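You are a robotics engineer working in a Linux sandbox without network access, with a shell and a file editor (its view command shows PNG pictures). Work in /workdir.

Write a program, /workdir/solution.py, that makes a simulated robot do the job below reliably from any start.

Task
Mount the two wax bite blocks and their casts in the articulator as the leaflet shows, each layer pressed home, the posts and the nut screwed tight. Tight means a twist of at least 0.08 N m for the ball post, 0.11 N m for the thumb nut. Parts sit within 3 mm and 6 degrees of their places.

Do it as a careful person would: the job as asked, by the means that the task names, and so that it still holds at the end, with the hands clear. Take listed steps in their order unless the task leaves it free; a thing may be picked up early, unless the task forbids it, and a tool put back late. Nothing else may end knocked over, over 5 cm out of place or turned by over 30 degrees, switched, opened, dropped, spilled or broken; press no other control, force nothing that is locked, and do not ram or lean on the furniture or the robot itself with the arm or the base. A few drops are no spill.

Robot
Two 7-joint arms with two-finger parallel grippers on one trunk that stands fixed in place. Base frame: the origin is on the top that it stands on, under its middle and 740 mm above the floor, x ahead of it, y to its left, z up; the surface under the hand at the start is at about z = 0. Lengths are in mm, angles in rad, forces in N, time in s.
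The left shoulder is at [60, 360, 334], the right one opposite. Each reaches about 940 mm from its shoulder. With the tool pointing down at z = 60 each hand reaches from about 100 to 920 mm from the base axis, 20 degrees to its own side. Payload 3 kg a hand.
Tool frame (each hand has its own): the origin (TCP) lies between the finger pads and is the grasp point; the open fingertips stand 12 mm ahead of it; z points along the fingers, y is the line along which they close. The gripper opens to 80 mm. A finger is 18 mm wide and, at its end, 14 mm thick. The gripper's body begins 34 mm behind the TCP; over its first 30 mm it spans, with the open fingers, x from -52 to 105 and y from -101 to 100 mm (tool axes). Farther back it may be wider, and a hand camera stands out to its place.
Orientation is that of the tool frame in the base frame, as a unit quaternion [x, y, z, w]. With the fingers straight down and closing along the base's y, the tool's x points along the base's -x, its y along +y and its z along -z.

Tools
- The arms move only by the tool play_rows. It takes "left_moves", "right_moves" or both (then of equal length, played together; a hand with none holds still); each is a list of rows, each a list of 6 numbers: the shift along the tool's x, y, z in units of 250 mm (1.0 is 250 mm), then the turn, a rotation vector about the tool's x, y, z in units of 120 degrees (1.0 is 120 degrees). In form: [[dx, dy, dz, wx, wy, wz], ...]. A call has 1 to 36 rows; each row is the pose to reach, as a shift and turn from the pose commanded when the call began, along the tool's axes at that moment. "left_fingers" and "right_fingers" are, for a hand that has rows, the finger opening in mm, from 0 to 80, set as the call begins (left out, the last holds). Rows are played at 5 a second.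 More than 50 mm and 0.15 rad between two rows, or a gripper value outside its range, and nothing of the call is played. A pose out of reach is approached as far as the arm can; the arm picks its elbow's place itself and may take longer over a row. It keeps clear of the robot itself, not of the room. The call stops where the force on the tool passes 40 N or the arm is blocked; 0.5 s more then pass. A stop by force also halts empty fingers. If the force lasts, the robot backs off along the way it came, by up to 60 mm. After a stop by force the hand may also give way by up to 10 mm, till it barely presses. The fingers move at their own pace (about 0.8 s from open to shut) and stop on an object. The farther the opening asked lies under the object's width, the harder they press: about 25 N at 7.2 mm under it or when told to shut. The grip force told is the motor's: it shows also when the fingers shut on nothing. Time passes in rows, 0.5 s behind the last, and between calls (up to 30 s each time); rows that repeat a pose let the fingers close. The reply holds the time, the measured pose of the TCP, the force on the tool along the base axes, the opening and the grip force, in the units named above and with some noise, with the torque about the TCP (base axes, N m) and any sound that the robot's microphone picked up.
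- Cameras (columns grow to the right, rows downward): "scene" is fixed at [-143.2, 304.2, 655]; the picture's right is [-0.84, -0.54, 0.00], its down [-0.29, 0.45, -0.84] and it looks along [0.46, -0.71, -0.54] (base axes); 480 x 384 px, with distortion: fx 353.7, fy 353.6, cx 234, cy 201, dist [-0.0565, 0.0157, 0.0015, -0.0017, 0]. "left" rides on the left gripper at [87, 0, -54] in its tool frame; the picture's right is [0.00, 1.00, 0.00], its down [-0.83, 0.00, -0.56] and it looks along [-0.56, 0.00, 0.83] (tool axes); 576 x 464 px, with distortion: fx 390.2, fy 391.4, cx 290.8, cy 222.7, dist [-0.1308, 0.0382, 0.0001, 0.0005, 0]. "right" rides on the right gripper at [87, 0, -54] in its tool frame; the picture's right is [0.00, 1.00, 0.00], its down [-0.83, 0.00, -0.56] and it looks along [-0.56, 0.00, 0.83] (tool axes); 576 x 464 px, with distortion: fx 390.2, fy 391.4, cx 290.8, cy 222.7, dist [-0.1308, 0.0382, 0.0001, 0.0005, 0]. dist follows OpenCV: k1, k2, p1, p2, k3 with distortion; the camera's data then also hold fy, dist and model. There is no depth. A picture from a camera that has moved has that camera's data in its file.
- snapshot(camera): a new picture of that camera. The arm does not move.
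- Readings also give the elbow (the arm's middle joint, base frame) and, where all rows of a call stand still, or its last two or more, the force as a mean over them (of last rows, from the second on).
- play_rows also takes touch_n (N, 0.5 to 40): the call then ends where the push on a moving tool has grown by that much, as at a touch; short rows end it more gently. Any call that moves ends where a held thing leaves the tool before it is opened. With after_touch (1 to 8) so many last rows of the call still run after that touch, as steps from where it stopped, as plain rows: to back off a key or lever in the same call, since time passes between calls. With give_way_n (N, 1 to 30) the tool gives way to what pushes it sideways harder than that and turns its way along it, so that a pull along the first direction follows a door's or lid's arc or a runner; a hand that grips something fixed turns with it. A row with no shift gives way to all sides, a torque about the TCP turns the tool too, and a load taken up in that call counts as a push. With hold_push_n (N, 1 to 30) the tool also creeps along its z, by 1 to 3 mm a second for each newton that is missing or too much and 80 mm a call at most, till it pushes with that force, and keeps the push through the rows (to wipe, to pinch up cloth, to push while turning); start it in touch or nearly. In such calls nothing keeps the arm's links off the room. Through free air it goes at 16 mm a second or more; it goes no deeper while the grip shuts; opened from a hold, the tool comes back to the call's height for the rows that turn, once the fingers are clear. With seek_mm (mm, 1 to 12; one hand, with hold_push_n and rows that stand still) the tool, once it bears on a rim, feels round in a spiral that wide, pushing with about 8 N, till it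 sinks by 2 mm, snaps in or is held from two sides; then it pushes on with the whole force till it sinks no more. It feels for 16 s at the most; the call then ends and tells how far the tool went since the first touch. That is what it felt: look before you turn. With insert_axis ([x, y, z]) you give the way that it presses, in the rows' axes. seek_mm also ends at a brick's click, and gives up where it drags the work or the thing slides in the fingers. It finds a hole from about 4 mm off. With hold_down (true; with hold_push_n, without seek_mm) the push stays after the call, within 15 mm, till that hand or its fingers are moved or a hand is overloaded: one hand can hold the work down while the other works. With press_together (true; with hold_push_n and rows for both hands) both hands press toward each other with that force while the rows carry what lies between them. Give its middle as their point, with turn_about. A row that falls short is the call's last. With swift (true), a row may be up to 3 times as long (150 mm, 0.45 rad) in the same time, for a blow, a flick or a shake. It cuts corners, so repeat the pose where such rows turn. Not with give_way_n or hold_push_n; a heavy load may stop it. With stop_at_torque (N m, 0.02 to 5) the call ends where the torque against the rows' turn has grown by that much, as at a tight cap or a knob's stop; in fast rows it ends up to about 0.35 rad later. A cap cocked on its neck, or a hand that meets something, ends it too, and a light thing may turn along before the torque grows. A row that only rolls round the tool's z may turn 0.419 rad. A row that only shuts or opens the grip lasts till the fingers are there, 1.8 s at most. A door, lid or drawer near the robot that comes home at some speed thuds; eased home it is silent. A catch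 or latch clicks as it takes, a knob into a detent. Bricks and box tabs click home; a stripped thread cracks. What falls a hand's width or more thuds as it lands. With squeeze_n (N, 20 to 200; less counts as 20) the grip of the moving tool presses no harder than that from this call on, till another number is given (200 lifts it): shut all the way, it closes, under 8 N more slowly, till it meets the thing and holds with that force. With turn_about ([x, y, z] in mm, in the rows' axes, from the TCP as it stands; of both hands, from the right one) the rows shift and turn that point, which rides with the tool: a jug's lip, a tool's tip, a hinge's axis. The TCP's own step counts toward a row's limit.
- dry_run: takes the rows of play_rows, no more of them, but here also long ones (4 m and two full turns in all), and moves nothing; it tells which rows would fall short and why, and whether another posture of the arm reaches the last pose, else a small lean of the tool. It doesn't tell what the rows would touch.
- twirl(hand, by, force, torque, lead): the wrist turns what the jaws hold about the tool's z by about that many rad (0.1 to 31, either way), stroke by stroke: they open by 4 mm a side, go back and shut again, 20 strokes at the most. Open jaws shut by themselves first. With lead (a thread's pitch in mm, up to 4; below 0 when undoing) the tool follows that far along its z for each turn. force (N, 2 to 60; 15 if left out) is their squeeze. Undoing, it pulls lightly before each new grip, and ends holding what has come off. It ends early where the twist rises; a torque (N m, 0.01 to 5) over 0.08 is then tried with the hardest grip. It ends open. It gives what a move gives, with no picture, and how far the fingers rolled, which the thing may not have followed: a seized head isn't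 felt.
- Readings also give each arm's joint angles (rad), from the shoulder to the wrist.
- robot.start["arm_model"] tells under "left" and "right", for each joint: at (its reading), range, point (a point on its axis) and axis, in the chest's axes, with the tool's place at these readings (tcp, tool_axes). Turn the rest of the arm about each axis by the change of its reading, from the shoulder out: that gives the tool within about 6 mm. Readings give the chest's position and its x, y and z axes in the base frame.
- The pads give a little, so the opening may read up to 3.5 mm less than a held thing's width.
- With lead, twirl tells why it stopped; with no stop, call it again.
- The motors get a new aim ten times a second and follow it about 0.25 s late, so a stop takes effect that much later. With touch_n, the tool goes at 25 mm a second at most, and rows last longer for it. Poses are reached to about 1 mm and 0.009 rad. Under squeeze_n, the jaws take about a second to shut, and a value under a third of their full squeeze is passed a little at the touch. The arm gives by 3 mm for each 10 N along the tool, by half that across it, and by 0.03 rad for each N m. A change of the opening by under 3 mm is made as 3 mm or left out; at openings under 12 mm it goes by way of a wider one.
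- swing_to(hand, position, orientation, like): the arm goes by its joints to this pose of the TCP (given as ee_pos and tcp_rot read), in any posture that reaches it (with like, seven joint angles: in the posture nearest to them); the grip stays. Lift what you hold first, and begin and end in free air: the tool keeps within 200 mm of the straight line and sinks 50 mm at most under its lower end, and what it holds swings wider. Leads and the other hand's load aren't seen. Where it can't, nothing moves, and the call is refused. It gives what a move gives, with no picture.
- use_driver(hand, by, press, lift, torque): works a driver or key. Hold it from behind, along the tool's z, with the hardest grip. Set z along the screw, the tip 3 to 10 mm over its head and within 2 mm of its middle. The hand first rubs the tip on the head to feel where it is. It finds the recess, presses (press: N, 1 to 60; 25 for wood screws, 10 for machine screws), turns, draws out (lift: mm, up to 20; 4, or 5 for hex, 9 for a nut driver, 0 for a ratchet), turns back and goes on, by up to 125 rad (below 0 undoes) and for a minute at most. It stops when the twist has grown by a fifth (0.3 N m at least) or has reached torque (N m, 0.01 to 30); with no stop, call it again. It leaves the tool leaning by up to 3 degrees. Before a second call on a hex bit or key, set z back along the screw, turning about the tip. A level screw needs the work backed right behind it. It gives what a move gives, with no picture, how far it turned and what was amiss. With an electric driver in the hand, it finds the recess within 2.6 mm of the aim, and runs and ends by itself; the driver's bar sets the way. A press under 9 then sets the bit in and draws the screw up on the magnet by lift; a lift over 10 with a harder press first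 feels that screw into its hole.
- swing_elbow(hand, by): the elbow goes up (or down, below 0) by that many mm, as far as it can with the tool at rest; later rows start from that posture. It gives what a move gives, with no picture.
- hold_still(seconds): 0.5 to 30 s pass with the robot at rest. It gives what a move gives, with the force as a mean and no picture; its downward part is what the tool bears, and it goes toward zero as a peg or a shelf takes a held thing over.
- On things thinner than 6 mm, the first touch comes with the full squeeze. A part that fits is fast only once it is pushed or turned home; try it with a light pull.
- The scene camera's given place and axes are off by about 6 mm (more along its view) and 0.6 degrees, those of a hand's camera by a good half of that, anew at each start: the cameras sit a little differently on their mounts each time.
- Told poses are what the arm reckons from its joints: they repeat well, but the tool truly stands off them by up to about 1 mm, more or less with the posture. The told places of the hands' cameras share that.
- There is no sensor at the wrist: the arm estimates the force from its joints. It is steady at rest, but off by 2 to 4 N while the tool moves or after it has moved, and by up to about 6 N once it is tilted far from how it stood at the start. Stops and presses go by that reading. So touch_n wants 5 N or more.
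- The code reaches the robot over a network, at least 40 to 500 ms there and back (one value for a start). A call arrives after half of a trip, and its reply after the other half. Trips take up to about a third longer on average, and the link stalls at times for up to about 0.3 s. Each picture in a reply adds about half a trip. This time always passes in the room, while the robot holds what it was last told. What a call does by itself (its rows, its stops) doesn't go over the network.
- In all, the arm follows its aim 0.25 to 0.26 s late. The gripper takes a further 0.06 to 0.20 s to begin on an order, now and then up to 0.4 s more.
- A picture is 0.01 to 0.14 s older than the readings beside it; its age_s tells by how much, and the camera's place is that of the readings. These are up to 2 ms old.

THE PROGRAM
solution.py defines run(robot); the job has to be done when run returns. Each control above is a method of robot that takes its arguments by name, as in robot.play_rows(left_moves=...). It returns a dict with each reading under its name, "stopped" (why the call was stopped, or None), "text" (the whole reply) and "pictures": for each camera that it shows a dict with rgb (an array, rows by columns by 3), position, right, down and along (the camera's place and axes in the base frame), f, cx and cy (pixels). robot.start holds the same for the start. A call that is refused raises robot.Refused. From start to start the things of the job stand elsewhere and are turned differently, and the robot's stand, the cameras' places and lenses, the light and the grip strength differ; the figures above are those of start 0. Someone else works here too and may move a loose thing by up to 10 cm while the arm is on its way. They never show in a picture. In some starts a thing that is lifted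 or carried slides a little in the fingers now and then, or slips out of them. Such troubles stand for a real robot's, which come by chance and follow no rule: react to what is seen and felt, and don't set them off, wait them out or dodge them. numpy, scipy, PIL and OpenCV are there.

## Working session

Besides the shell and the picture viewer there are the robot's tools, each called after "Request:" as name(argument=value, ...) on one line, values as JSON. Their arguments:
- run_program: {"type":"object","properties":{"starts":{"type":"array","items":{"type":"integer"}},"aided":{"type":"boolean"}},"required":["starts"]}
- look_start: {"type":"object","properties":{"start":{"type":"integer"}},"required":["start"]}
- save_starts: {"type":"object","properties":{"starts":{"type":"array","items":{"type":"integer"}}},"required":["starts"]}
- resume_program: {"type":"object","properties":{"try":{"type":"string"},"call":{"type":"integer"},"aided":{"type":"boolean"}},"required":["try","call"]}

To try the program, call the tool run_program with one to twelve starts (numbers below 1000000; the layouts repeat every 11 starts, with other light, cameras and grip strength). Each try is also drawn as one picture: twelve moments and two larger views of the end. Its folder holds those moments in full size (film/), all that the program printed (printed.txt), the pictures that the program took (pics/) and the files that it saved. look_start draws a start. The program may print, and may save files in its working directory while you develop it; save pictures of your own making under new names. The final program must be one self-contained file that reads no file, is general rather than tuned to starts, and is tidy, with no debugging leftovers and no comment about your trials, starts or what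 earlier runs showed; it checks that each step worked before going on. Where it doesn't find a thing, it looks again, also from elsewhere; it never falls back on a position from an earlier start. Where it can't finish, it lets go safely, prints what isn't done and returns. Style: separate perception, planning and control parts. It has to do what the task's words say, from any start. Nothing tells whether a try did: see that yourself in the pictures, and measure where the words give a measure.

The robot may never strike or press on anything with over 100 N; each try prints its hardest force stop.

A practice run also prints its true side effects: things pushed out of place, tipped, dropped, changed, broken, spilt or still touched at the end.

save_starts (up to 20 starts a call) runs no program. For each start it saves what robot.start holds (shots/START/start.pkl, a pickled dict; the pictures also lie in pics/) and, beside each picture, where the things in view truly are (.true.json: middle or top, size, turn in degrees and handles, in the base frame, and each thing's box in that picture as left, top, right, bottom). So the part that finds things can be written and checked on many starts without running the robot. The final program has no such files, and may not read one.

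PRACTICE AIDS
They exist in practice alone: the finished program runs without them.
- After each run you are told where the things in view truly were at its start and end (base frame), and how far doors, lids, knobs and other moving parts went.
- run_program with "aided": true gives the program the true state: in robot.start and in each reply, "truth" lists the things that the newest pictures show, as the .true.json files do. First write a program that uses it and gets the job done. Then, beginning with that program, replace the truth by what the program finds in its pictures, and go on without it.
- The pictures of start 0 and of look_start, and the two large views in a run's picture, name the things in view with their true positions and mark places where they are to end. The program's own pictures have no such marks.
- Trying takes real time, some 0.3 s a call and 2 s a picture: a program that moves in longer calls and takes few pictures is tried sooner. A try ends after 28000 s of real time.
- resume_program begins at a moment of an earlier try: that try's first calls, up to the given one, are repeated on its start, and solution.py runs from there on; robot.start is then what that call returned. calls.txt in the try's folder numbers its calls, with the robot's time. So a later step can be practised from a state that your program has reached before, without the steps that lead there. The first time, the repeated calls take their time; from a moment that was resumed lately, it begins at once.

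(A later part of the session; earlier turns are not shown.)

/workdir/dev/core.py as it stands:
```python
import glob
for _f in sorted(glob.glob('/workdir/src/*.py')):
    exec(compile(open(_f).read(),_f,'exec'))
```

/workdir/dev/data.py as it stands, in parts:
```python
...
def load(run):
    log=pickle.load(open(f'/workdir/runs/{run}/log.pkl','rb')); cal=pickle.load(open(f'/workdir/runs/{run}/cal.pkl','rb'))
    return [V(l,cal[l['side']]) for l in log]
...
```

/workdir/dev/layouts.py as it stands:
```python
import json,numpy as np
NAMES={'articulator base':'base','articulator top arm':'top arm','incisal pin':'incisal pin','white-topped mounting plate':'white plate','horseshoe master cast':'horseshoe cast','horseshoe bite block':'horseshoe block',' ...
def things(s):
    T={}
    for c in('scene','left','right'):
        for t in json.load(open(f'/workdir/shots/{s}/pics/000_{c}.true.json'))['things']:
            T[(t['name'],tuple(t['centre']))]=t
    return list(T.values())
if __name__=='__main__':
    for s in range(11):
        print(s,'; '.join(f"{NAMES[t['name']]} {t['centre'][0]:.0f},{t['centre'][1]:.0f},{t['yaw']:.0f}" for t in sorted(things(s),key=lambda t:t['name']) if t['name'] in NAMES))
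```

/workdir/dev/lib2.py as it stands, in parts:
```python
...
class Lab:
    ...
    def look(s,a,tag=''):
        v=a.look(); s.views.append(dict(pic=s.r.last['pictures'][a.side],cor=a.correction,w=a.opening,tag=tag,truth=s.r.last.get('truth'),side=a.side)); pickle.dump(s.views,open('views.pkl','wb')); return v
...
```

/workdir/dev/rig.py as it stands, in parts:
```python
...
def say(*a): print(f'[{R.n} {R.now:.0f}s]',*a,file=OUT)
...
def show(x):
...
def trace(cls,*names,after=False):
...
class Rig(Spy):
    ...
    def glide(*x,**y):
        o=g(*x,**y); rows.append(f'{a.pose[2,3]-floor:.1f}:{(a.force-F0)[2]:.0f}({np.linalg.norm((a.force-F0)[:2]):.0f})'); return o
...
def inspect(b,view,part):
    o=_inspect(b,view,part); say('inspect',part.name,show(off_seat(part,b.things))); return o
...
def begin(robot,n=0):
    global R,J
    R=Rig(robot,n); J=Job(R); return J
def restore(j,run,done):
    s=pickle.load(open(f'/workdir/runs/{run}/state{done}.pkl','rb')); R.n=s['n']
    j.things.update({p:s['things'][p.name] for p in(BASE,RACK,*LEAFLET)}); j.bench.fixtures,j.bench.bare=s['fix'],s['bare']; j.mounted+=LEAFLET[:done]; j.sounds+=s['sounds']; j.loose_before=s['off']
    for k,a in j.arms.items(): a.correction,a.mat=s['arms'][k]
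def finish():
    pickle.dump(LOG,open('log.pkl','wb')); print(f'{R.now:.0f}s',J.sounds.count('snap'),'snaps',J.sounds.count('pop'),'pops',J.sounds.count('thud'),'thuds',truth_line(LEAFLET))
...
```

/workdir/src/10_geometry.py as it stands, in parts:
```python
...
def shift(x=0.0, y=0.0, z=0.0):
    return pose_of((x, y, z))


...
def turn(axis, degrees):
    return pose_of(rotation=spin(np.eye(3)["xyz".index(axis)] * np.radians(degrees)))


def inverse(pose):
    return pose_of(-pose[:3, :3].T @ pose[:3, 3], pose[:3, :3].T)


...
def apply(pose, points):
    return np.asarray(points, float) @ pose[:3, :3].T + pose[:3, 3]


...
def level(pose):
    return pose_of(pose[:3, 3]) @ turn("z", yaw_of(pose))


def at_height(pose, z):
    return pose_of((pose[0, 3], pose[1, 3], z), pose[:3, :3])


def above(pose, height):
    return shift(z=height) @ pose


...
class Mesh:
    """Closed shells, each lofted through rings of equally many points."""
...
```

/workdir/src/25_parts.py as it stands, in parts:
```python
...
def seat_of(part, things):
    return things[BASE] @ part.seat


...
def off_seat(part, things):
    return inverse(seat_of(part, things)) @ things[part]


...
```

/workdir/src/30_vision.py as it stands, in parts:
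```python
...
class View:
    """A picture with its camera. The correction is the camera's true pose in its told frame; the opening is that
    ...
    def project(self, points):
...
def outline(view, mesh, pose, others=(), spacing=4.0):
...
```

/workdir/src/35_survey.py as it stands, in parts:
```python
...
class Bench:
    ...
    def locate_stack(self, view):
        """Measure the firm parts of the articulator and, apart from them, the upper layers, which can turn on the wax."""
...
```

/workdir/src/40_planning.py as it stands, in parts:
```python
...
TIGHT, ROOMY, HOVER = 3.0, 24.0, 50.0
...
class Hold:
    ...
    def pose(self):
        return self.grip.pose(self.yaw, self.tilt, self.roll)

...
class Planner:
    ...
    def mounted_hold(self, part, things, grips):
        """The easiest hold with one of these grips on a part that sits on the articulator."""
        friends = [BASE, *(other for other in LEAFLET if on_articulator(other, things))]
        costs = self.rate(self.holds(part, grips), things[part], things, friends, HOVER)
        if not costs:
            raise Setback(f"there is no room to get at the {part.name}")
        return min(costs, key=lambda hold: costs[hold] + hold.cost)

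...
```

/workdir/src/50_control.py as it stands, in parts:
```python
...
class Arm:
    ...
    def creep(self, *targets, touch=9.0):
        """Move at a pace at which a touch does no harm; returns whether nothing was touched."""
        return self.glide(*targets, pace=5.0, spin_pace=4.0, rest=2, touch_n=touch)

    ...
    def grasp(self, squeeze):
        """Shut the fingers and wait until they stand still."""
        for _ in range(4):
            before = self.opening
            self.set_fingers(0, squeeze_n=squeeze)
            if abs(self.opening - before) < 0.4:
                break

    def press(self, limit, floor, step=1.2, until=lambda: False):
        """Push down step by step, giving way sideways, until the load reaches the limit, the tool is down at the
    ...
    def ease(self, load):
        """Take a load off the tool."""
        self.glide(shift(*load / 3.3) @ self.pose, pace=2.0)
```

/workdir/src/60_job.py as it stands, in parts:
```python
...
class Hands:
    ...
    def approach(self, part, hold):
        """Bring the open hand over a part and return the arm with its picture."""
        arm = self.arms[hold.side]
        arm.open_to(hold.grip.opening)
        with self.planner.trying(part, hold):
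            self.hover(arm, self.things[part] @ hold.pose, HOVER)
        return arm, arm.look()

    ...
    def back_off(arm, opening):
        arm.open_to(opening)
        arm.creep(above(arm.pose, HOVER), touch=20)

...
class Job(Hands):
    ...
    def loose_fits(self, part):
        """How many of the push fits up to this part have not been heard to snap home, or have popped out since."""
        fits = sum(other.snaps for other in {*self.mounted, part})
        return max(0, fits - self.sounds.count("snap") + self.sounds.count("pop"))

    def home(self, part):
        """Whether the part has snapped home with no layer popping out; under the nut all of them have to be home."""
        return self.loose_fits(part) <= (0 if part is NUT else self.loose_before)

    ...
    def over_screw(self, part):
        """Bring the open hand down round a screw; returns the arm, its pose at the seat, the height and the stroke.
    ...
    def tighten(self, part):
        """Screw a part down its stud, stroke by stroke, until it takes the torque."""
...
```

```bash
cd /workdir; cat /tmp/snd.py; python3 /tmp/snd.py 092 097 | cut -c1-260; ls runs/097_start103; cat src/20_models.py | sed -n 30,102p
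```

```text
import sys,re,glob
for pat in sys.argv[1:]:
  for d in sorted(glob.glob(f'/workdir/runs/{pat}*')):
    try: L=open(d+'/trace.txt').read().splitlines()
    except: continue
    out=[];
    for l in L:
        m=re.search(r'===== (.*)',l)
        if m: out.append('\n   '+''.join(w[0] for w in m.group(1).split())+':' if 0 else ' |'+m.group(1).split()[0][:3]+m.group(1).split()[-1][0]+':')
        if 'press_home' in l and 0: out.append('H')
        if 'press over floor' in l:
            f=[int(x) for x in re.findall(r':(-?\d+)\(',l)]; out.append(f'[{max(f)}]')
        if 'heard' in l: out.append(''.join({'snap':'s','pop':'P','thud':'T','crack':'C'}[w] for w in re.findall('snap|pop|thud|crack',l.split('heard')[1])))
        if 'SETBACK' in l: out.append('!')
    print(d.split('/')[-1][:11],''.join(out)[:330])
092_start10  |whip:s[19] |horc:s[13] |horb:s[2] |palb:s[2] |keyc:[0]s[3] |blup:[2]s[12] |firp:[8] |secp:[8][5][8] |inct:s[15] |topa:[0][8] |thun:[6]PsPsP[16][15][19][15][21][16][26][19]PP[22]sss[15] |incp:[0]P[5]s[15]PPPsPP[16]sssPss[16]
092_start10 [6] |whip:s[15] |horc:s[14] |horb:! |horb:s[2] |palb:s[5] |keyc:[0]s[0] |blup:[1]s[14] |firp:[6] |secp:[5]P |inct:![8] |inct:![10] |inct:!s[17]! |inct: |topa:T!! |topa:! |topa:! |topa:! |topa:! |topa:! |topa:! |topa:!
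092_start10  |whip:s[15] |horc:s[12] |horb:s[0] |palb:s[1] |keyc:[0]s[0] |blup:[0]s[21] |firp:[6] |secp:[9][5] |inct:s[20] |topa:[0][9] |thun:[6]PsPsPs[14] |incp:[2]P[5]s[8]
092_start10  |whip:s[19] |horc:[5]s[18] |horb:s[2] |palb:!s[2] |keyc:[0]s[2] |blup:[0]s[16] |firp:[5] |secp:[6][6] |inct:!s[16] |topa:[1][6] |thun:PsPPPPssPss[11]sPPs[17][16][18]PPsss[3] |incp:[1][5]
092_start10  |whip:s[15] |horc:s[12] |horb:s[1] |palb:s[1] |keyc:[0]s[3] |blup:[0]s[18]P |firp:[5] |secp:[8] |inct:s[15] |topa:[1][8] |thun:[7][6]P[16]ss |incp:[1][6]! |incp:
092_start10 [8] |whip:! |whip:[6]s[10] |horc:!! |horc:s[12] |horb:s[1] |palb:sP[6]! |palb:s[3] |keyc:[0]s[1] |blup:[-1]s[11] |firp:[8] |secp:[6] |inct:!![8] |inct:s[20] |topa:[0][8] |thun:[5][7]PsPsPPP[16]sss |incp:[0][5]
092_start10  |whip:s[18] |horc:s[12] |horb:s[2] |palb:[11][13]! |palb:s[2] |keyc:[1]s[3] |blup:[0]s[14] |firp:[5] |secp:[5][6] |inct:![31]s[17] |topa:[0][9] |thun:Ps[5]PsPs[14]Ps[4] |incp:[1]P[8]s[5]
092_start10  |whip:s[14] |horc:s[13] |horb:s[2] |palb:[15]s[7] |keyc:[1]s[3] |blup:[0]s[14] |firp:[7] |secp:[8][6] |inct:! |inct:s[21] |topa:[2][7] |thun:[7][7][6][6][6]PsPPsP[15]sPsP[18]sP[19]sP[15]sPPsss[23]PPss[15] |incp:[1][5]! |incp:
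097_start10 [7] |whip:s[12] |horc:s[12] |horb:s[0] |palb:sPs[6]Ps |keyc:[1]s[1] |blup:[6][5]![6] |blup:[4][6]![6] |blup:P[1]sPss[28]P |firp:[6] |secp:[5] |inct:s[13] |topa:[0][8] |thun:![6][16][18][18][18]PPPsPsssPP[19]ss[16]PsP[21]ss |incp:[1][6]
097_start11 [7] |whip:s[11] |horc:s[12] |horb:s[1] |palb:s[1]P[12] |keyc:[1]s[2] |blup:[0]s[9] |firp:[6] |secp:[6][6][8][5][6] |inct:!s[18] |topa:[3][8] |thun:!PPPsss[7]Ps[7]s |incp:[0]P[6]PsP[14]sP[12]sPs[13]s! |incp:
097_start11  |whip:s[16] |horc:s[17] |horb:s[0] |palb:s[4] |keyc:[1]s[1] |blup:[0]Pss[12] |firp:[5] |secp:[7] |inct:s[15] |topa:[0][7] |thun:[5]PsPPss[13] |incp:[0][8]! |incp:[1][7]
097_start11  |whip:s[14] |horc:s[17] |horb:s[2] |palb:[5]s[1] |keyc:[0]s[1] |blup:[0]s[10] |firp:[6] |secp:[6][5] |inct:s[17] |topa:[2][7] |thun:[5]P! |thun:Pss[16] |incp:[0]P[7]s[12]
097_start11  |whip:!!! |whip:s[13] |horc:s[14] |horb:!!!![6] |horb:s[3] |palb:!s[3] |keyc:[0]s[2] |blup:[0]s[11] |firp:[6] |secp:[6][7] |inct:s[14] |topa:[1][7] |thun:P[5]! |thun:[16][18]PPs[18]ss |incp:[1]P[5]! |incp:s[14]PPss[4]! |incp:[2][6]
097_start11 [8] |whip:s[16] |horc:s[10] |horb:s[2] |palb:s[4] |keyc:[0]s[1] |blup:! |blup:[1]s[14] |firp:[8] |secp:[7][6][6][5][8][7][6][5][7][5][7][10] |inct:s[15] |topa:[0][6] |thun:[7][6]PsPP[15]sP[15]sPss[10] |incp:[2][5]
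097_start11  |whip:s[16] |horc:s[18] |horb:s[1] |palb:s[2] |keyc:[-1]s[-1] |blup:[0]s[19] |firp:[6] |secp:[7] |inct:s[22] |topa:[1][8] |thun:[5]PsPsPs[14] |incp:[0][6]
097_start11 [6] |whip:s[10] |horc:s[14] |horb:s[3] |palb:s[0] |keyc:[1]s[1] |blup:[0]s[19] |firp:[12] |secp:[7] |inct:!!s[14] |topa:[1][10] |thun:[6][7][7][5]PsPsPPPs[15]sPss[10] |incp:PPP[5]ss[4][4]Ps[2]sP! |incp:! |incp:[2][5]!!!!
calls.txt
film
film.png
log.pkl
pics
printed.txt
solution.py
state1.pkl
state10.pkl
state11.pkl
state12.pkl
state2.pkl
state3.pkl
state4.pkl
state5.pkl
state6.pkl
state7.pkl
state8.pkl
state9.pkl
trace.txt


MESHES = {
    "base": Mesh(
        slab(rounded(mirrored([(22, -90), (40, -20), (40, 35), (66, 46), (66, 80)]), 4), 3.5, 13, (0, 60)),
        spot(6.8, 13), *keys(13), lathe([(3.9, 13), (3.6, 16), (2.2, 19)], *PEG, 10),
        *[lathe([(3, 13), (3, 21.5), (2, 22.5)], x, y, 10) for x, y in STUDS]),
    "white plate": Mesh(prism(PLATE_OUTLINE, [(1, 0), (1, 6.5), (0.93, 13.5), (0.99, 19), (0.985, 20)]), *keys(20)),
    "horseshoe cast": Mesh(
        prism(CAST_OUTLINE, [(1, 0), (1, 6.8)]), heel(1), heel(-1),
        sweep(CAST_ARCH, [(8.2, 6.6), (12.8, 14.9), (12.1, 17.6), (-7.9, 19.8), (-12.2, 15), (-8.1, 6.7)]),
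        sweep(CAST_ARCH, [(6.4, 19.4), (4.8, 24.9), (3, 26.4), (-3.8, 26.4), (-4.3, 25.3), (-7.7, 19.6)], 0.9, 17)),
    "horseshoe block": Mesh(
        sweep(WAX_ARCH, [(9.3, 0.9), (8.3, 5.8), (-7.9, 6.5), (-9.6, 1.2)]),
        sweep(WAX_ARCH, [(8.2, 5.8), (5.7, 13), (5.9, 17), (4.4, 20.2), (-5, 20.2), (-6.4, 17), (-6, 12), (-8, 5.8)], 0.93)),
    "palate block": Mesh(
        sweep(WAX_ARCH, [(9.3, 20.1), (7, 15.5), (-6.1, 11.8), (-9.5, 19.7)]),
        sweep(WAX_ARCH, [(6.7, 15.5), (4.9, 3.2), (4.2, 0.8), (-4.6, 0.8), (-6.4, 3.5), (-6.6, 13.1)], 0.94),
        [np.c_[np.array([15.1, 6.3, -6.3, -15.1]) * scale, np.full(4, y), [19.2, 20, 20, 19.2]]
         for scale, y in ((0.3, -8), (1, 26))]),
    "keyed cast": Mesh(
        prism(CAST_OUTLINE, [(1, 8.8), (1, 21.3)]), *keys(21.3),
        sweep([(0, -20), (7, -17.5), (13, -11), (17.5, -2), (20.5, 9), (22, 21)],
              [(6.5, 8.8), (4.5, 2), (0, 0), (-4.5, 2), (-6.5, 8.8)], 1, 11)),
    "blue plate": Mesh(
        prism(PLATE_OUTLINE, [(0.99, 0), (1, 1.5), (1, 6.5), (0.91, 10), (0.99, 14.8)]),
        prism(PLATE_OUTLINE, [(1, 14.8), (1, 20.2)]), *keys(20.2, [(0, 18)]),
        lathe([(3, 20.2), (3, 36), (2, 37)], sides=10)),
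    "post": Mesh(lathe([(9, 0), (9, 66), (9.4, 66.5), (9.4, 93), (3, 101), (3, 107), (4.3, 108.5), (5, 111),
                        (4.3, 113.5), (2.5, 115.3), (0.5, 116)])),
    "incisal table": Mesh(lathe([(14.7, 0), (14.5, 9.5), (16, 9.6), (16, 13)], sides=28)),
    "top arm": Mesh(
        slab(rounded(mirrored([(12, -81), (16, -30), (16, 40), (62, 52), (62, 76)]), 3), 9.2, 17, (0, 60)),
        *[spot(3.4, 17, 0, y) for y in (0, 18, PEG[1])], lathe([(8.8, 0), (8.8, 9.2)], *PEG, 12),
        *[lathe([(10.2, 0), (10.2, 9.2)], x, y, 12) for x, y in STUDS]),
    "thumb nut": Mesh(lathe([(8, 0), (8, 4), (13.1, 4.1), (13.1, 14.8)], sides=24), spot(3.2, 14.8)),
    "incisal pin": Mesh(lathe([(0.8, 0), (2.9, 5), (2.9, 113), (7, 113.1), (7, 127)], sides=14)),
    "rack": Mesh(block((-22, 22), (-78, 78), (0, 34))),
}


# ----------------------------------------------------------------------------------------------
# The hand, in the tool frame
# ----------------------------------------------------------------------------------------------

DOWN = turn("y", 180)
PAD_CENTRE = 3.0
PALM_BOXES = np.array([
    ((-19, -100, -60), (19, 100, -35)), ((-25, -102, -112), (25, 102, -60)), ((-31, -45, -112), (31, 45, -60)),
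    ((-52, -19, -84), (0, 19, -45)), ((-47, -30, -190), (47, 30, -110)), ((-33, -47, -190), (33, 47, -110)),
    ((-38, -93, -162), (38, 0, -112)), ((-6, 0, -127), (6, 104, -110))], float)
CAMERA_BOXES = np.array([
    ((0, -8, -100), (55, 8, -78)), ((55, -8, -90), (80, 8, -66)),
    ((76, -18, -84), (105, 18, -47)), ((100, -18, -76), (114, 18, -58))], float)
HAND_BOXES = np.vstack([PALM_BOXES, CAMERA_BOXES])
FINGER_PAD = ((8.7, 0.1, 9.6, -5.6), (8.5, 0.2, 9.6, 9.7), (5.8, 0.2, 10.2, 11.9))
FINGER_BACK = ((8.8, 9.6, 14.4, -5.8), (8.7, 9.5, 14.3, 8.5), (7.3, 9.8, 14.5, 10.8))
FINGER_SHANK = ((10, 23, 33, -34), (9.2, 8.2, 15.5, -5.9))


def finger_mesh(opening, pieces=(FINGER_PAD, FINGER_BACK, FINGER_SHANK)):
    return Mesh(*[[[(x, side * (opening / 2 + y), z) for x, y in ((w, inner), (w, outer), (-w, outer), (-w, inner))]
                   for w, inner, outer, z in piece] for piece in pieces for side in (1, -1)])


def finger_boxes(opening):
    one = np.array([((-9, 0, -6), (9, 14.5, 12)), ((-10, 8, -20), (10, 24, -6)), ((-10, 16, -34), (10, 33, -20))])
    one = one + (0, opening / 2, 0)
    return np.vstack([one, np.sort(one * (1, -1, 1), axis=1)])


def gripper_boxes(opening):
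    return np.vstack([HAND_BOXES, finger_boxes(opening)])
```

```bash
cd /workdir; grep -h "passed its limit" runs/0[6-9]*/trace.txt | grep "pop" | sed 's/.*(\(left\|right\) hand).*limit at \([0-9]*\) N.*/\1 \2/' | sort | uniq | sort -k2 -n | tr '\n' ';'; echo; sed -n 255,305p src/40_planning.py
cat > /tmp/exp_head.py <<'EOF'
import sys,re; sys.path.insert(0,'/workdir/dev')
import rig
from rig import *
def heard_until(run,call):
    o=[]
    for l in open(f'/workdir/runs/{run}/trace.txt'):
        m=re.match(r'\[(\d+) ',l)
        if m and int(m.group(1))<=call and 'heard' in l: o+=re.findall('snap|pop',l.split('heard')[1].split('|')[0])
    return o
def start(robot,run,call):
    j=begin(robot); restore(j,run,10); rig.R.n=call
    j.sounds[:]=heard_until(run,call); j.things[NUT]=seat_of(NUT,j.things)
    return j
def brief(s): return ''.join({'snap':'s','pop':'P','thud':'T','crack':'C'}[w] for w in s)
EOF
cat /tmp/exp_head.py > solution.py; cat >> solution.py <<'EOF'
def tip_press(j,force,tilt):
    part=NUT; n=len(j.sounds)
    hold=j.planner.mounted_hold(part,j.things,[replace(NUT.push,tilts=(tilt,),aside=0)])
    arm,view=j.approach(part,hold)
    j.bench.inspect(view,part)
    tool=seat_of(part,j.things)@level(off_seat(part,j.things))@hold.pose
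    if tilt:
        corner=apply(tool,(-7.5*np.sign(tilt),0,11)); top=apply(seat_of(part,j.things)@level(off_seat(part,j.things)),(0,0,14.8))
        rig.say('corner',corner-top); tool[:2,3]-=(corner-top)[:2]
    arm.creep(above(tool,4))
    load=arm.press(force,tool[2,3]-10)
    m=re.search(r'limit at (\d+)',rig.R.last['text']); a=brief(j.sounds[n:]); n=len(j.sounds)
    arm.glide(above(arm.pose,20),pace=2.5)
    arm.creep(above(tool,HOVER),touch=20)
    return f"{load[2]:.0f}{a}{'*'+m.group(1)+'*' if m else ''}/{brief(j.sounds[n:])}={j.loose_fits(NUT)}"
def run(robot):
    j=start(robot,'097_start103',822)
    try:
        for tilt in (47,0,-26,47,0,-26):
            print(tilt,*[tip_press(j,22,tilt) for _ in range(5)])
    except Exception: print(traceback.format_exc()[-300:])
    finally: finish()
EOF
```

```text
left 40;right 40;left 49;right 53;left 60;right 66;right 68;right 75;right 83;
        """Neither this hold nor one much like it is chosen again."""
        self.banned |= {(part, replace(hold, yaw=(hold.yaw + step) % 360)) for step in range(-15, 16, 5)}

    @contextlib.contextmanager
    def trying(self, part, hold):
        """Ban the hold if the arm turns out to be blocked in it."""
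        try:
            yield
        except Blocked:
            self.ban(part, hold)
            raise

    def holds(self, part, grips, rolls=(0,)):
        holds = (Hold(side, grip, yaw % 360, tilt, roll) for side in self.chains for grip in grips for yaw in grip.turns
                 for tilt in grip.tilts for roll in rolls)
        return [hold for hold in holds if (part, hold) not in self.banned]

    def rate(self, holds, pose, things, friends, rise):
        """Costs of those holds that are possible on a part at this pose."""
        costs, spaces = {}, {side: self.space(side, things, friends) for side in {hold.side for hold in holds}}
        for (side, grip), group in itertools.groupby(holds, lambda hold: (hold.side, hold.grip)):
            group = list(group)
            found = spaces[side].stances([pose @ hold.pose for hold in group], grip.opening, rise)[0]
            costs.update({hold: cost for hold, cost in zip(group, found) if np.isfinite(cost)})
        return costs

    def takes(self, part, things, holds=None):
        """Costs of the holds, of these or of all, with which the part can be taken."""
        holds = self.holds(part, part.grips, part.rolls) if holds is None else holds
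        if lies(things[part]):
            holds = [hold for hold in holds if abs((things[part] @ hold.pose)[2, 1]) < 0.08]
        friends = [part, *(before(part) if on_articulator(part, things) else ())]
        costs = self.rate(holds, things[part], things, friends, lift_height(part, things))
        return {hold: cost + hold.cost for hold, cost in costs.items()}

    def puts(self, part, things):
        """Costs of the holds with which the part can be brought to its seat."""
        holds = self.holds(part, [grip for grip in part.grips if not grip.rough])
        return self.rate(holds, seat_of(part, things), without(things, part), before(part), approach_height(part))

    def turning(self, part, things):
        """The easiest upright hold on a screw that stands on its stud, and the stroke for which there is room."""
        holds = [hold for hold in self.holds(part, part.grips) if not hold.tilt]
        costs = self.rate(holds, seat_of(part, things), without(things, part), before(part), HOVER)
        strokes = {(hold, stroke): 60 / stroke + max(costs.get(replace(hold, yaw=(hold.yaw - step) % 360), np.inf)
                                                     for step in range(0, stroke + 1, 10))
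                   for hold in costs for stroke in (30, 60, 80)}
        if not np.isfinite(list(strokes.values())).any():
            raise Setback(f"there is no room to turn the {part.name}")
        return min(strokes, key=strokes.get)
```

Request:
resume_program(try="097_start103", call=822)

```text
start 103: the program ran to its end; ended at 2724 s after 490 calls; force stops 3, the hardest at 45 N; side effects: none; picture: runs/099_start103/film.png
truly, at the start (base frame, mm): articulator base middle [277.0, -470.0, 12.0], turned -87.0 degrees; articulator top arm middle [458.0, -461.0, 9.0], turned 0.0 degrees; incisal pin middle [285.0, -694.0, 69.0], turned -97.0 degrees; white-topped mounting plate middle [204.0, -323.0, 13.0], turned -98.0 degrees; horseshoe master cast middle [324.0, -325.0, 14.0], turned -96.0 degrees; horseshoe bite block middle [434.0, -307.0, 10.0], turned -80.0 degrees; palate bite block middle [193.0, -594.0, 10.0], turned -81.0 degrees; keyed master cast middle [312.0, -594.0, 13.0], turned -80.0 degrees; blue-topped mounting plate middle [396.0, -637.0, 19.0], turned -93.0 degrees; ball post middle [179.0, -682.0, 64.0], turned 83.0 degrees; ball post middle [233.0, -688.0, 64.0], turned 83.0 degrees; incisal table middle [258.0, -246.0, 7.0], turned 82.0 degrees; thumb nut middle [311.0, -250.0, 8.0], turned 95.0 degrees; flask lid middle [490.0, -30.0, 6.0], turned -90.0 degrees; flasking leaflet middle [642.0, 145.0, 133.0], turned -90.0 degrees; clamp spring middle [491.0, 90.0, 21.0], turned -90.0 degrees
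truly, at the end (base frame, mm): articulator base middle [395.0, -468.0, 12.0], turned -93.0 degrees; articulator top arm middle [398.0, -468.0, 129.0], turned -93.0 degrees; incisal pin middle [285.0, -694.0, 69.0], turned -97.0 degrees; white-topped mounting plate middle [400.0, -468.0, 26.0], turned -93.0 degrees; horseshoe master cast middle [399.0, -468.0, 47.0], turned -93.0 degrees; horseshoe bite block middle [394.0, -468.0, 64.0], turned -94.0 degrees; palate bite block middle [394.0, -467.0, 85.0], turned -96.0 degrees; keyed master cast middle [399.0, -468.0, 101.0], turned -95.0 degrees; blue-topped mounting plate middle [401.0, -468.0, 128.0], turned -95.0 degrees; ball post middle [461.0, -521.0, 71.0], turned -166.0 degrees; ball post middle [467.0, -421.0, 71.0], turned -103.0 degrees; incisal table middle [332.0, -464.0, 20.0], turned 10.0 degrees; thumb nut middle [401.0, -468.0, 145.0], turned -83.0 degrees; bite leaflet middle [645.0, -452.0, 133.0], turned -89.0 degrees; post holder middle [233.0, -688.0, 17.0], turned -97.0 degrees; waxed lower denture middle [341.0, -170.0, 11.0], turned -84.0 degrees
47 25/=1 23P/s=1 22/=1 26/=1 22/=1
0 24sPPP/ss=1 6P*45*/s=1 22/=1 24/P=2 22Pss/P=2
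-26 22/=2 23/=2 22/=2 23/=2 26/=2
47 23/=2 23/=2 23/=2 22/=2 22/=2
0 24/=2 25/=2 23/=2 -0PPs*41*/ss=1 6PP*40*/ss=1
-26 27/P=2 25s/PPs=2 25ss/=0 22/PP=2 23s/=1
2724s 28 snaps 22 pops 0 thuds
```

```bash
cd /workdir; cat >> /tmp/exp_head.py <<'EOF'
def tip_press(j,force,dy=0,dx=0,until=True):
    part=NUT; n=len(j.sounds)
    hold=j.planner.mounted_hold(part,j.things,[NUT.push])
    arm,view=j.approach(part,hold)
    j.bench.inspect(view,part)
    tool=seat_of(part,j.things)@shift(*off_seat(part,j.things)[:3,3])@shift(dx,dy)@hold.pose
    arm.creep(above(tool,3))
    load=arm.press(force,tool[2,3]-10,until=lambda:until and j.home(NUT))
    m=re.search(r'limit at (\d+)',rig.R.last['text']); a=brief(j.sounds[n:]); n=len(j.sounds)
    arm.glide(above(arm.pose,20),pace=2.5)
    arm.creep(above(tool,HOVER),touch=20)
    j.bench.locate_stack(arm.look())
    return f"press{load[2]:.0f}{a}{'*'+m.group(1)+'*' if m else ''}/{brief(j.sounds[n:])}"
def slacken(j,by=50):
    arm,tool,_,stroke=j.over_screw(NUT)
    arm.glide(arm.pose@turn("z",min(stroke,by)),rest=2); arm.grasp(200)
    arm.glide(arm.pose@turn("z",-min(stroke,by)),spin_pace=3,rest=2)
    j.back_off(arm,40); j.bench.locate_stack(arm.look()); return 'slacken'
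def straight(j,over=0,lift=2.8,push=0):
    hold=j.planner.mounted_hold(TOP_PLATE,j.things,[ASTRIDE_TOP_ARM])
    arm,view=j.approach(TOP_PLATE,hold); seen=j.bench.locate_stack(view)
    arm.creep(above(seen@hold.pose,20),seen@hold.pose); arm.grasp(200)
    goal=seat_of(TOP_PLATE,j.things)@turn("z",over)
    if lift: arm.glide(above(arm.pose,lift),pace=0.7,rest=2)
    arm.glide(at_height(goal,seen[2,3])@inverse(seen)@arm.pose,pace=0.7,spin_pace=1,rest=2)
    if lift: arm.glide(above(arm.pose,-lift),pace=0.7,rest=2)
    load=np.zeros(3)
    if push and not j.home(NUT): load=arm.press(push,arm.pose[2,3]-3,0.7,lambda:j.home(NUT)); arm.ease(load)
    j.back_off(arm,80); j.bench.locate_stack(arm.look()); return f'straight{over},{lift},{load[2]:.0f}'
def tight(j): j.tighten(NUT); return 'tight'
def do(j,f,*a,**k):
    n=len(j.sounds); t=f(j,*a,**k); T=rig.R.T; b=T['base']['yaw']
    print(f"{t:22s} {brief(j.sounds[n:]):8s} ={j.loose_fits(NUT)}",rig.show(off_seat(TOP_PLATE,j.things))[:-6],[int((T[k]['yaw']-b+180)%360-180) for k in('horseshoe block','palate block','keyed cast','blue plate','top arm')])
EOF
grep -n "class Spy" -A25 dev/lib2.py | head -50
cat /tmp/exp_head.py > solution.py; cat >> solution.py <<'EOF'
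def run(robot):
    j=start(robot,'097_start103',822)
    try:
        do(j,straight,0.5,2.8,10); do(j,tip_press,15)
        for k in range(3):
            do(j,slacken); do(j,straight,0.5,2.8,10); do(j,tight); do(j,straight,0.5,2.8*(k!=1),10)
            if not j.home(NUT): do(j,tip_press,15)
    except Exception: print(traceback.format_exc()[-300:])
    finally: finish()
EOF
```

```text
13:class Spy:
14-    """robot proxy that keeps truth and pictures"""
15-    def __init__(s,r): s.r=r; s.start=dict(pickle.load(open('/workdir/shots/%d/start.pkl'%START,'rb')),**{k:v for k,v in r.start.items() if v is not None}); s.Refused=r.Refused; s.T={}; s.pics=[]; s.take(r.start); s.last=r.start
16-    def take(s,o):
17-        posts=[t for t in o.get('truth',[]) if t['name']=='ball post']
18-        if posts: s.posts=posts
19-        for t in o.get('truth',[]):
20-            if t['name'] in NAMES: s.T[NAMES[t['name']]]=t
21-    def __getattr__(s,n):
22-        f=getattr(s.r,n)
23-        def g(**k):
24-            o=f(**k); s.take(o); s.last=o
25-            if 'time' in o: s.time=o['time']
26-            return o
27-        return g
28-class Lab:
29-    def __init__(s,robot,cal=None):
30-        s.r=Spy(robot); s.arms={k:Arm(s.r,k) for k in('left','right')}; s.views=[]
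31-        for k,a in s.arms.items():
32-            if cal: c=cal[k]; a.correction=pose_of(c[:3],spin(np.array(c[3:])/1000))
33-    def look(s,a,tag=''):
34-        v=a.look(); s.views.append(dict(pic=s.r.last['pictures'][a.side],cor=a.correction,w=a.opening,tag=tag,truth=s.r.last.get('truth'),side=a.side)); pickle.dump(s.views,open('views.pkl','wb')); return v
35-    def rep(s,a,tag): print(' ',tag,a.pose[:3,3],'F',a.force,'Tz %.3f'%a.torque[2],'w',a.opening,extra(a.text))
36-    def pt(s,n): t=s.r.T[n]; print('   TRUE',n,t['centre'],t['yaw'],t['tilt'],t['foot_top_z'])
37-    def things(s,a,skip=()):
38-        D={n:placed_balls(MESHES[n],tpose(t)) for n,t in s.r.T.items() if n in MESHES and n!='post'}
```

Request:
resume_program(try="097_start103", call=822, aided=true)

```text
start 103: the program ran to its end; ended at 2521 s after 290 calls; force stops 0; side effects: none; picture: runs/100_start103/film.png
truly, at the start (base frame, mm): articulator base middle [277.0, -470.0, 12.0], turned -87.0 degrees; articulator top arm middle [458.0, -461.0, 9.0], turned 0.0 degrees; incisal pin middle [285.0, -694.0, 69.0], turned -97.0 degrees; white-topped mounting plate middle [204.0, -323.0, 13.0], turned -98.0 degrees; horseshoe master cast middle [324.0, -325.0, 14.0], turned -96.0 degrees; horseshoe bite block middle [434.0, -307.0, 10.0], turned -80.0 degrees; palate bite block middle [193.0, -594.0, 10.0], turned -81.0 degrees; keyed master cast middle [312.0, -594.0, 13.0], turned -80.0 degrees; blue-topped mounting plate middle [396.0, -637.0, 19.0], turned -93.0 degrees; ball post middle [179.0, -682.0, 64.0], turned 83.0 degrees; ball post middle [233.0, -688.0, 64.0], turned 83.0 degrees; incisal table middle [258.0, -246.0, 7.0], turned 82.0 degrees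; thumb nut middle [311.0, -250.0, 8.0], turned 95.0 degrees; flask lid middle [490.0, -30.0, 6.0], turned -90.0 degrees; flasking leaflet middle [642.0, 145.0, 133.0], turned -90.0 degrees; clamp spring middle [491.0, 90.0, 21.0], turned -90.0 degrees
truly, at the end (base frame, mm): articulator base middle [395.0, -467.0, 12.0], turned -92.0 degrees; articulator top arm middle [398.0, -467.0, 128.0], turned -93.0 degrees; incisal pin middle [285.0, -694.0, 69.0], turned -97.0 degrees; white-topped mounting plate middle [400.0, -467.0, 27.0], turned -91.0 degrees; horseshoe master cast middle [399.0, -467.0, 48.0], turned -91.0 degrees; horseshoe bite block middle [393.0, -467.0, 65.0], turned -92.0 degrees; palate bite block middle [394.0, -467.0, 85.0], turned -94.0 degrees; keyed master cast middle [399.0, -467.0, 101.0], turned -92.0 degrees; blue-topped mounting plate middle [400.0, -467.0, 127.0], turned -92.0 degrees; ball post middle [462.0, -520.0, 71.0], turned -165.0 degrees; ball post middle [466.0, -420.0, 71.0], turned -102.0 degrees; incisal table middle [332.0, -465.0, 20.0], turned 11.0 degrees; thumb nut middle [400.0, -467.0, 144.0], turned -83.0 degrees; bite leaflet middle [645.0, -452.0, 133.0], turned -89.0 degrees; post holder middle [233.0, -688.0, 17.0], turned -97.0 degrees; waxed lower denture middle [341.0, -170.0, 11.0], turned -84.0 degrees
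straight0.5,2.8,11              =1 [ 0.4 -0.8  1.  -1.5 [-1, -3, -2, -2, 0]
press18P/s             Ps       =1 [ 0.5 -0.4  0.5 -2.1 [-1, -3, -2, -2, 0]
slacken                         =1 [ 0.3 -0.8  0.4 -2.3 [-1, -3, -2, -2, 0]
straight0.5,2.8,12              =1 [ 0.5 -1.   0.4 -0.3 [0, -2, 0, 0, 0]
tight                           =1 [ 0.4 -0.7  1.1 -0.9 [0, -2, -1, -1, 0]
straight0.5,2.8,11              =1 [-0.  -0.1  0.3 -0.4 [0, -2, 0, 0, 1]
press16/                        =1 [ 0.1  0.4  0.9 -1.1 [0, -2, 0, -1, 0]
slacken                         =1 [ 0.1  0.   0.3 -0.5 [0, -1, 0, 0, 1]
straight0.5,2.8,10              =1 [-0.  -0.1  0.7 -0.2 [0, -1, 0, 0, 0]
tight                           =1 [-0.2 -0.2  0.8  0.5 [1, -1, 0, 0, 0]
straight0.5,0.0,13              =1 [-0.1 -0.   0.4 -0.1 [0, -1, 0, 0, 0]
press16/                        =1 [ 0.3  0.2  0.6 -0.3 [0, -1, 0, 0, 0]
slacken                         =1 [ 0.1  0.   0.3 -0.6 [1, -1, 0, 0, 0]
straight0.5,2.8,12              =1 [ 0.1  0.1  0.8 -0.  [0, -1, 0, 0, 0]
tight                           =1 [-0.2 -0.2  0.8  0.4 [1, -1, 0, 0, 0]
straight0.5,2.8,10              =1 [-0.1 -0.   0.5 -0.2 [0, -1, 0, 0, 0]
press16/                        =1 [ 0.3  0.1  0.6 -0.3 [0, -2, 0, 0, -1]
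2520s 12 snaps 6 pops 0 thuds whip -0,-0,1 y1 | horc -0,-0,1 y1 | horb 0,-1,0 y0 | palb -0,-0,1 y-2 | keyc -0,-0,1 y0 | blup -0,-0,0 y0 | posp 1,-0,0 | posp 1,0,0 | inct 0,-0,0 | topa -0,0,0 y-1 | thun -0,-0,0 | incp 231,-39,-20 t3
```

```bash
cd /workdir; for s in 112 113; do grep -n -B9 "SETBACK the articulator is not" runs/097_start$s/trace.txt | cut -c1-170; done; grep -h SETBACK runs/09[27]_*/trace.txt | sed 's/.*SETBACK//' | sort | uniq -c | sort -rn
```

```text
328-[602 1467s] stack [3.7 2.6 0.4 1.9 0. ] TRUE 
329-[602 1467s] mounted_hold blue-topped plate . (Grip(point=(0, 0, 11), turns=(90, 270), width=69.7, opening=) -> l w70 y270 t0 r0
330-[605 1470s]      fit locate_articulator s=0.74 n=42 d=[ 3.6  2.3 -0.7 -0.   0.   1.5]
331-[605 1470s]      fit locate_group s=0.37 n=86 d=[ 3.5  1.  -0.8  0.1 -0.3  1.1]
332-[605 1470s]      fit locate_group s=0.82 n=256 d=[-3.4 -0.7  0.7  0.2  0.1 -0.6]
333-[605 1470s] stack [-3.4 -0.7  0.7 -0.6  0. ] TRUE 
334-[608 1477s]    grasp w=69.2 f=31.5
335-[614 1489s]      fit locate_articulator s=0.63 n=55 d=[-1.3 -0.1 -0.  -0.   0.   0.7]
336-[614 1489s]      fit locate_group s=0.35 n=45 d=[ 1.3 -0.6 -0.  -0.4  0.   1.3]
337:[614 1489s] SETBACK the articulator is not where it was
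316-[679 1817s]      fit locate_articulator s=0.59 n=218 d=[ 0.5 -1.3 -1.1 -0.   0.   1.7]
317-[679 1817s]      fit locate_group s=0.71 n=124 d=[-0.5  0.1 -0.1 -0.1 -0.2  0.1]
318-[679 1817s]      fit locate_group s=0.88 n=239 d=[-0.7 -0.8  1.3  0.1 -0.1 -4.9]
319-[679 1817s] stack [-0.7 -0.8  1.3 -4.9  0. ] TRUE 
320-[684 1828s]    grasp w=24.7 f=32.2
321-[687 1837s] straighten
322-[687 1837s] mounted_hold blue-topped plate . (Grip(point=(0, 0, 11), turns=(90, 270), width=69.7, opening=) -> l w70 y270 t0 r0
323-[691 1841s]      fit locate_articulator s=0.63 n=57 d=[ 0.6 -2.7  0.4 -0.  -0.  -0.3]
324-[691 1841s]      fit locate_group s=0.00 n=0 d=[0. 0. 0. 0. 0. 0.]
325:[691 1841s] SETBACK the articulator is not where it was
      9  the left arm cannot get there
      7  there is no room to take the top arm and put it on
      7  the left arm refused a call (it found no way there; nothing moved)
      5  the incisal pin did not land on its seat
      4  the articulator is not where it was
      3  not found: the incisal pin
      2  the incisal pin is not down on its seat
      2  the blue-topped plate does not go down onto its seat
      1  the white-topped plate is not where it was
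      1  the top arm slipped out of the fingers
      1  the right arm was stopped on its way
      1  the palate bite block is not down on its seat
      1  the palate bite block did not land on its seat
      1  the incisal table touched something on its way
      1  the incisal table is not where it was
      1  the incisal pin is not where it was
      1  the horseshoe cast was held back as it was lifted
      1  the horseshoe cast slipped out of the fingers
      1  the horseshoe bite block is not where it was
      1  the hand did not get down to the white-topped plate
      1  the hand did not get down to the incisal pin
      1  the blue-topped plate is not where it was
      1  not found: the white-topped plate and the incisal table
      1  not found: the white-topped plate
```

```bash
cd /workdir; sed -n 312,328p runs/097_start112/trace.txt | cut -c1-150; cat > /tmp/v.py <<'EOF'
import sys,pickle; sys.path.insert(0,'/workdir/dev')
from core import *
tiles=[]
for run,ns in (('097_start112',(595,602,605,614)),('097_start113',(679,691))):
    L=pickle.load(open(f'/workdir/runs/{run}/log.pkl','rb'))
    print([e['n'] for e in L if ns[0]-15<=e['n']<=ns[-1]])
    for n in ns:
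        e=min(L,key=lambda e:abs(e['n']-n)); im=e['pic']['rgb'].copy(); v=View(e['pic'],e['cor'],e['w'])
        for k,(who,lofts,p0,p,s,h) in enumerate(e['fits'][-3:]):
            line=outline(v,Mesh(*lofts),p)
            for u in v.project(apply(p,line.points)): cv2.circle(im,tuple(int(x) for x in u),0,[(255,0,0),(0,255,0),(0,0,255)][k],-1)
        cv2.putText(im,str(e['n']),(5,20),0,0.7,(255,255,0),2); tiles.append(im)
    del L
cv2.imwrite('/tmp/v.png',np.vstack([np.hstack(tiles[:3]),np.hstack(tiles[3:])])[...,::-1])
EOF
python3 /tmp/v.py; sed -n 305,320p src/40_planning.py
```

```text
[581 1423s]      fit locate_articulator s=0.59 n=749 d=[ 0.3 -0.1 -0.8  0.   0.  -0. ]
[581 1423s]      fit locate_group s=0.63 n=720 d=[-0.1  0.3 -0.2  0.   0.   0. ]
[581 1423s]      fit locate_group s=0.75 n=277 d=[ 0.3 -0.3  0.1 -0.1 -0.  -2.3]
[581 1423s] stack [ 0.3 -0.3  0.1 -2.3  0. ] TRUE 
[585 1432s]    ! heard: pop
[586 1433s]    grasp w=23.5 f=32.1
[589 1443s] straighten
[589 1443s] mounted_hold blue-topped plate . (Grip(point=(0, 0, 11), turns=(90, 270), width=69.7, opening=) -> l w70 y270 t0 r0
[593 1450s]      fit locate_articulator s=0.72 n=54 d=[-0.2 -0.2  0.6 -0.  -0.  -0.5]
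[593 1450s]      fit locate_group s=0.49 n=66 d=[-2.6  0.2 -0.7  0.3 -0.8 -0.2]
[593 1450s]      fit locate_group s=0.82 n=224 d=[ 3.6  1.4 -0.9  0.2  0.1  5.8]
[593 1450s] stack [ 3.6  1.4 -0.9  5.8  0. ] TRUE 
[596 1456s]    grasp w=69.2 f=31.7
[602 1467s]      fit locate_articulator s=0.70 n=38 d=[ 0.8  0.5 -0.8  0.  -0.  -0.8]
[602 1467s]      fit locate_group s=0.40 n=57 d=[-3.7 -2.3 -0.4 -0.2  0.2 -1.7]
[602 1467s]      fit locate_group s=0.84 n=228 d=[3.7 2.6 0.4 0.2 0.1 1.9]
[602 1467s] stack [3.7 2.6 0.4 1.9 0. ] TRUE 
[581, 593, 602, 605, 614]
[674, 679, 691]

    def mounted_hold(self, part, things, grips):
        """The easiest hold with one of these grips on a part that sits on the articulator."""
        friends = [BASE, *(other for other in LEAFLET if on_articulator(other, things))]
        costs = self.rate(self.holds(part, grips), things[part], things, friends, HOVER)
        if not costs:
            raise Setback(f"there is no room to get at the {part.name}")
        return min(costs, key=lambda hold: costs[hold] + hold.cost)

    @staticmethod
    def pair(part, takes, puts, goal):
        """The cheapest move that these takes and puts allow."""
        def key(hold):
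            return replace(hold, yaw=0) if part.round else hold
        best = {key(hold): hold for hold in sorted(puts, key=puts.get, reverse=True)}
        return cheapest(part, (Move(part, cost + puts[best[key(hold)]], hold, best[key(hold)], goal)
```

View /tmp/v.png

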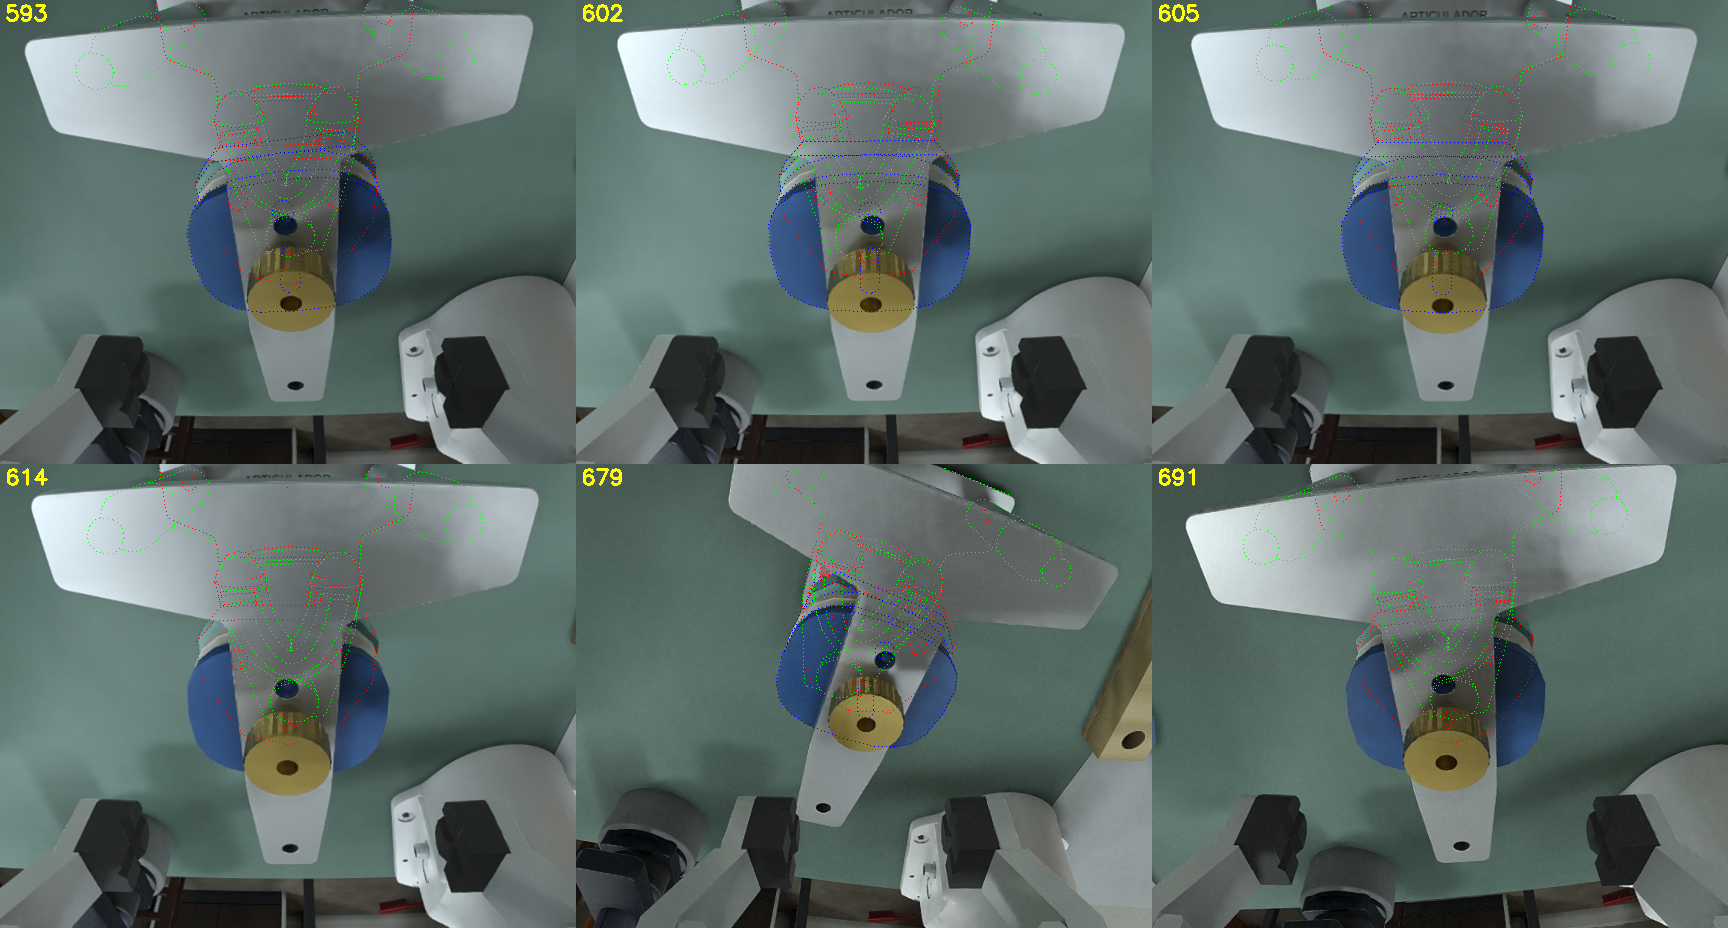

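```bash
cd /workdir; sed -n 195,254p src/40_planning.py; grep -n "def rays" -B2 -A6 src/30_vision.py; grep -n "class Fit" -A8 src/30_vision.py; grep -h "fit locate_articulator" runs/09[27]_*/trace.txt | sed 's/.* n=\([0-9]*\).*/\1/' | sort -n | awk '{a[NR]=$1} END {for(i=1;i<=25;i++) printf a[i]" "; print "...", a[int(NR/2)], NR}'
```

```text
        best, room = None, 12.0
        for aside, height in itertools.product(((0, 0), (60, 0), (0, 60), (0, -60)), (0, 110, 150, 200, 260, 330, 420)):
            ends = [self.way_up(joints, height, aside, opening, load) for joints in (start, goal)]
            if ends[0] is not None and ends[1] is not None:
                steps = np.linspace(*ends, int(np.abs(ends[1] - ends[0]).max() / 0.04) + 3)
                gap = min(self.way_gap(joints, opening, load) for joints in steps)
                if gap > room:
                    best, room = ends, gap
            if room > ROOMY - 3 or (best and height > 400):
                break
        return best


@dataclass(frozen=True)
class Hold:
    """One way for one hand to hold a part."""
    side: str
    grip: Grip
    yaw: float
    tilt: float
    roll: float = 0.0

    @property
    def pose(self):
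        return self.grip.pose(self.yaw, self.tilt, self.roll)

    @property
    def cost(self):
        return self.grip.cost + abs(self.tilt) / 50 + abs(self.roll) / 5


@dataclass
class Move:
    """Take a part in one hold and bring it to the goal in the other; they differ in yaw only for round parts."""
    part: Part
    cost: float = np.inf
    take: Hold = None
    put: Hold = None
    goal: np.ndarray = None


def cheapest(part, moves):
    return min(moves, key=lambda move: move.cost, default=Move(part))


class Planner:
    """Chooses holds, resting places and a place for the base. Things are given as {part: pose}."""

    EASY = 4.0

    def __init__(self, chains, bench):
        self.chains, self.bench, self.banned = chains, bench, set()
        self.parks = {side: chain.postures(shift(280, chain.shoulder[1], 700) @ DOWN)[0][0] for side, chain in chains.items()}

    def space(self, side, things, friends=()):
        """The space of one arm while the other is parked."""
        other = next(name for name in self.chains if name != side)
        return Space(self.chains[side], self.chains[other], self.parks[other], self.bench.fixtures, things, friends)

    def ban(self, part, hold):
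36-        return bent * self.focal + self.centre
37-
38:    def rays(self, pixels):
39-        matrix = np.array([[self.focal[0], 0, self.centre[0]], [0, self.focal[1], self.centre[1]], [0, 0, 1]])
40-        flat = cv2.undistortPoints(np.asarray(pixels, float).reshape(-1, 1, 2), matrix, self.lens)[:, 0]
41-        return unit(np.c_[flat, np.ones(len(flat))] @ self.camera[:3, :3].T)
42-
43-    def inside(self, pixels, margin=3):
44-        return ((pixels >= margin) & (pixels <= self.size - 1 - margin)).all(-1)
122:class Fit:
123-    pose: np.ndarray
124-    support: float = 0.0
125-    count: int = 0
126-    spread: np.ndarray = field(default_factory=lambda: np.full(6, np.inf))
127-
128-
129-def fit_edges(scenes, pose, doubt, frame=None, search=True):
130-    """Move a mesh from a guessed pose onto the edges of the pictures.
35 38 41 42 44 46 47 52 53 54 55 56 57 58 58 60 72 154 158 165 174 183 185 208 210 ... 915 790
```

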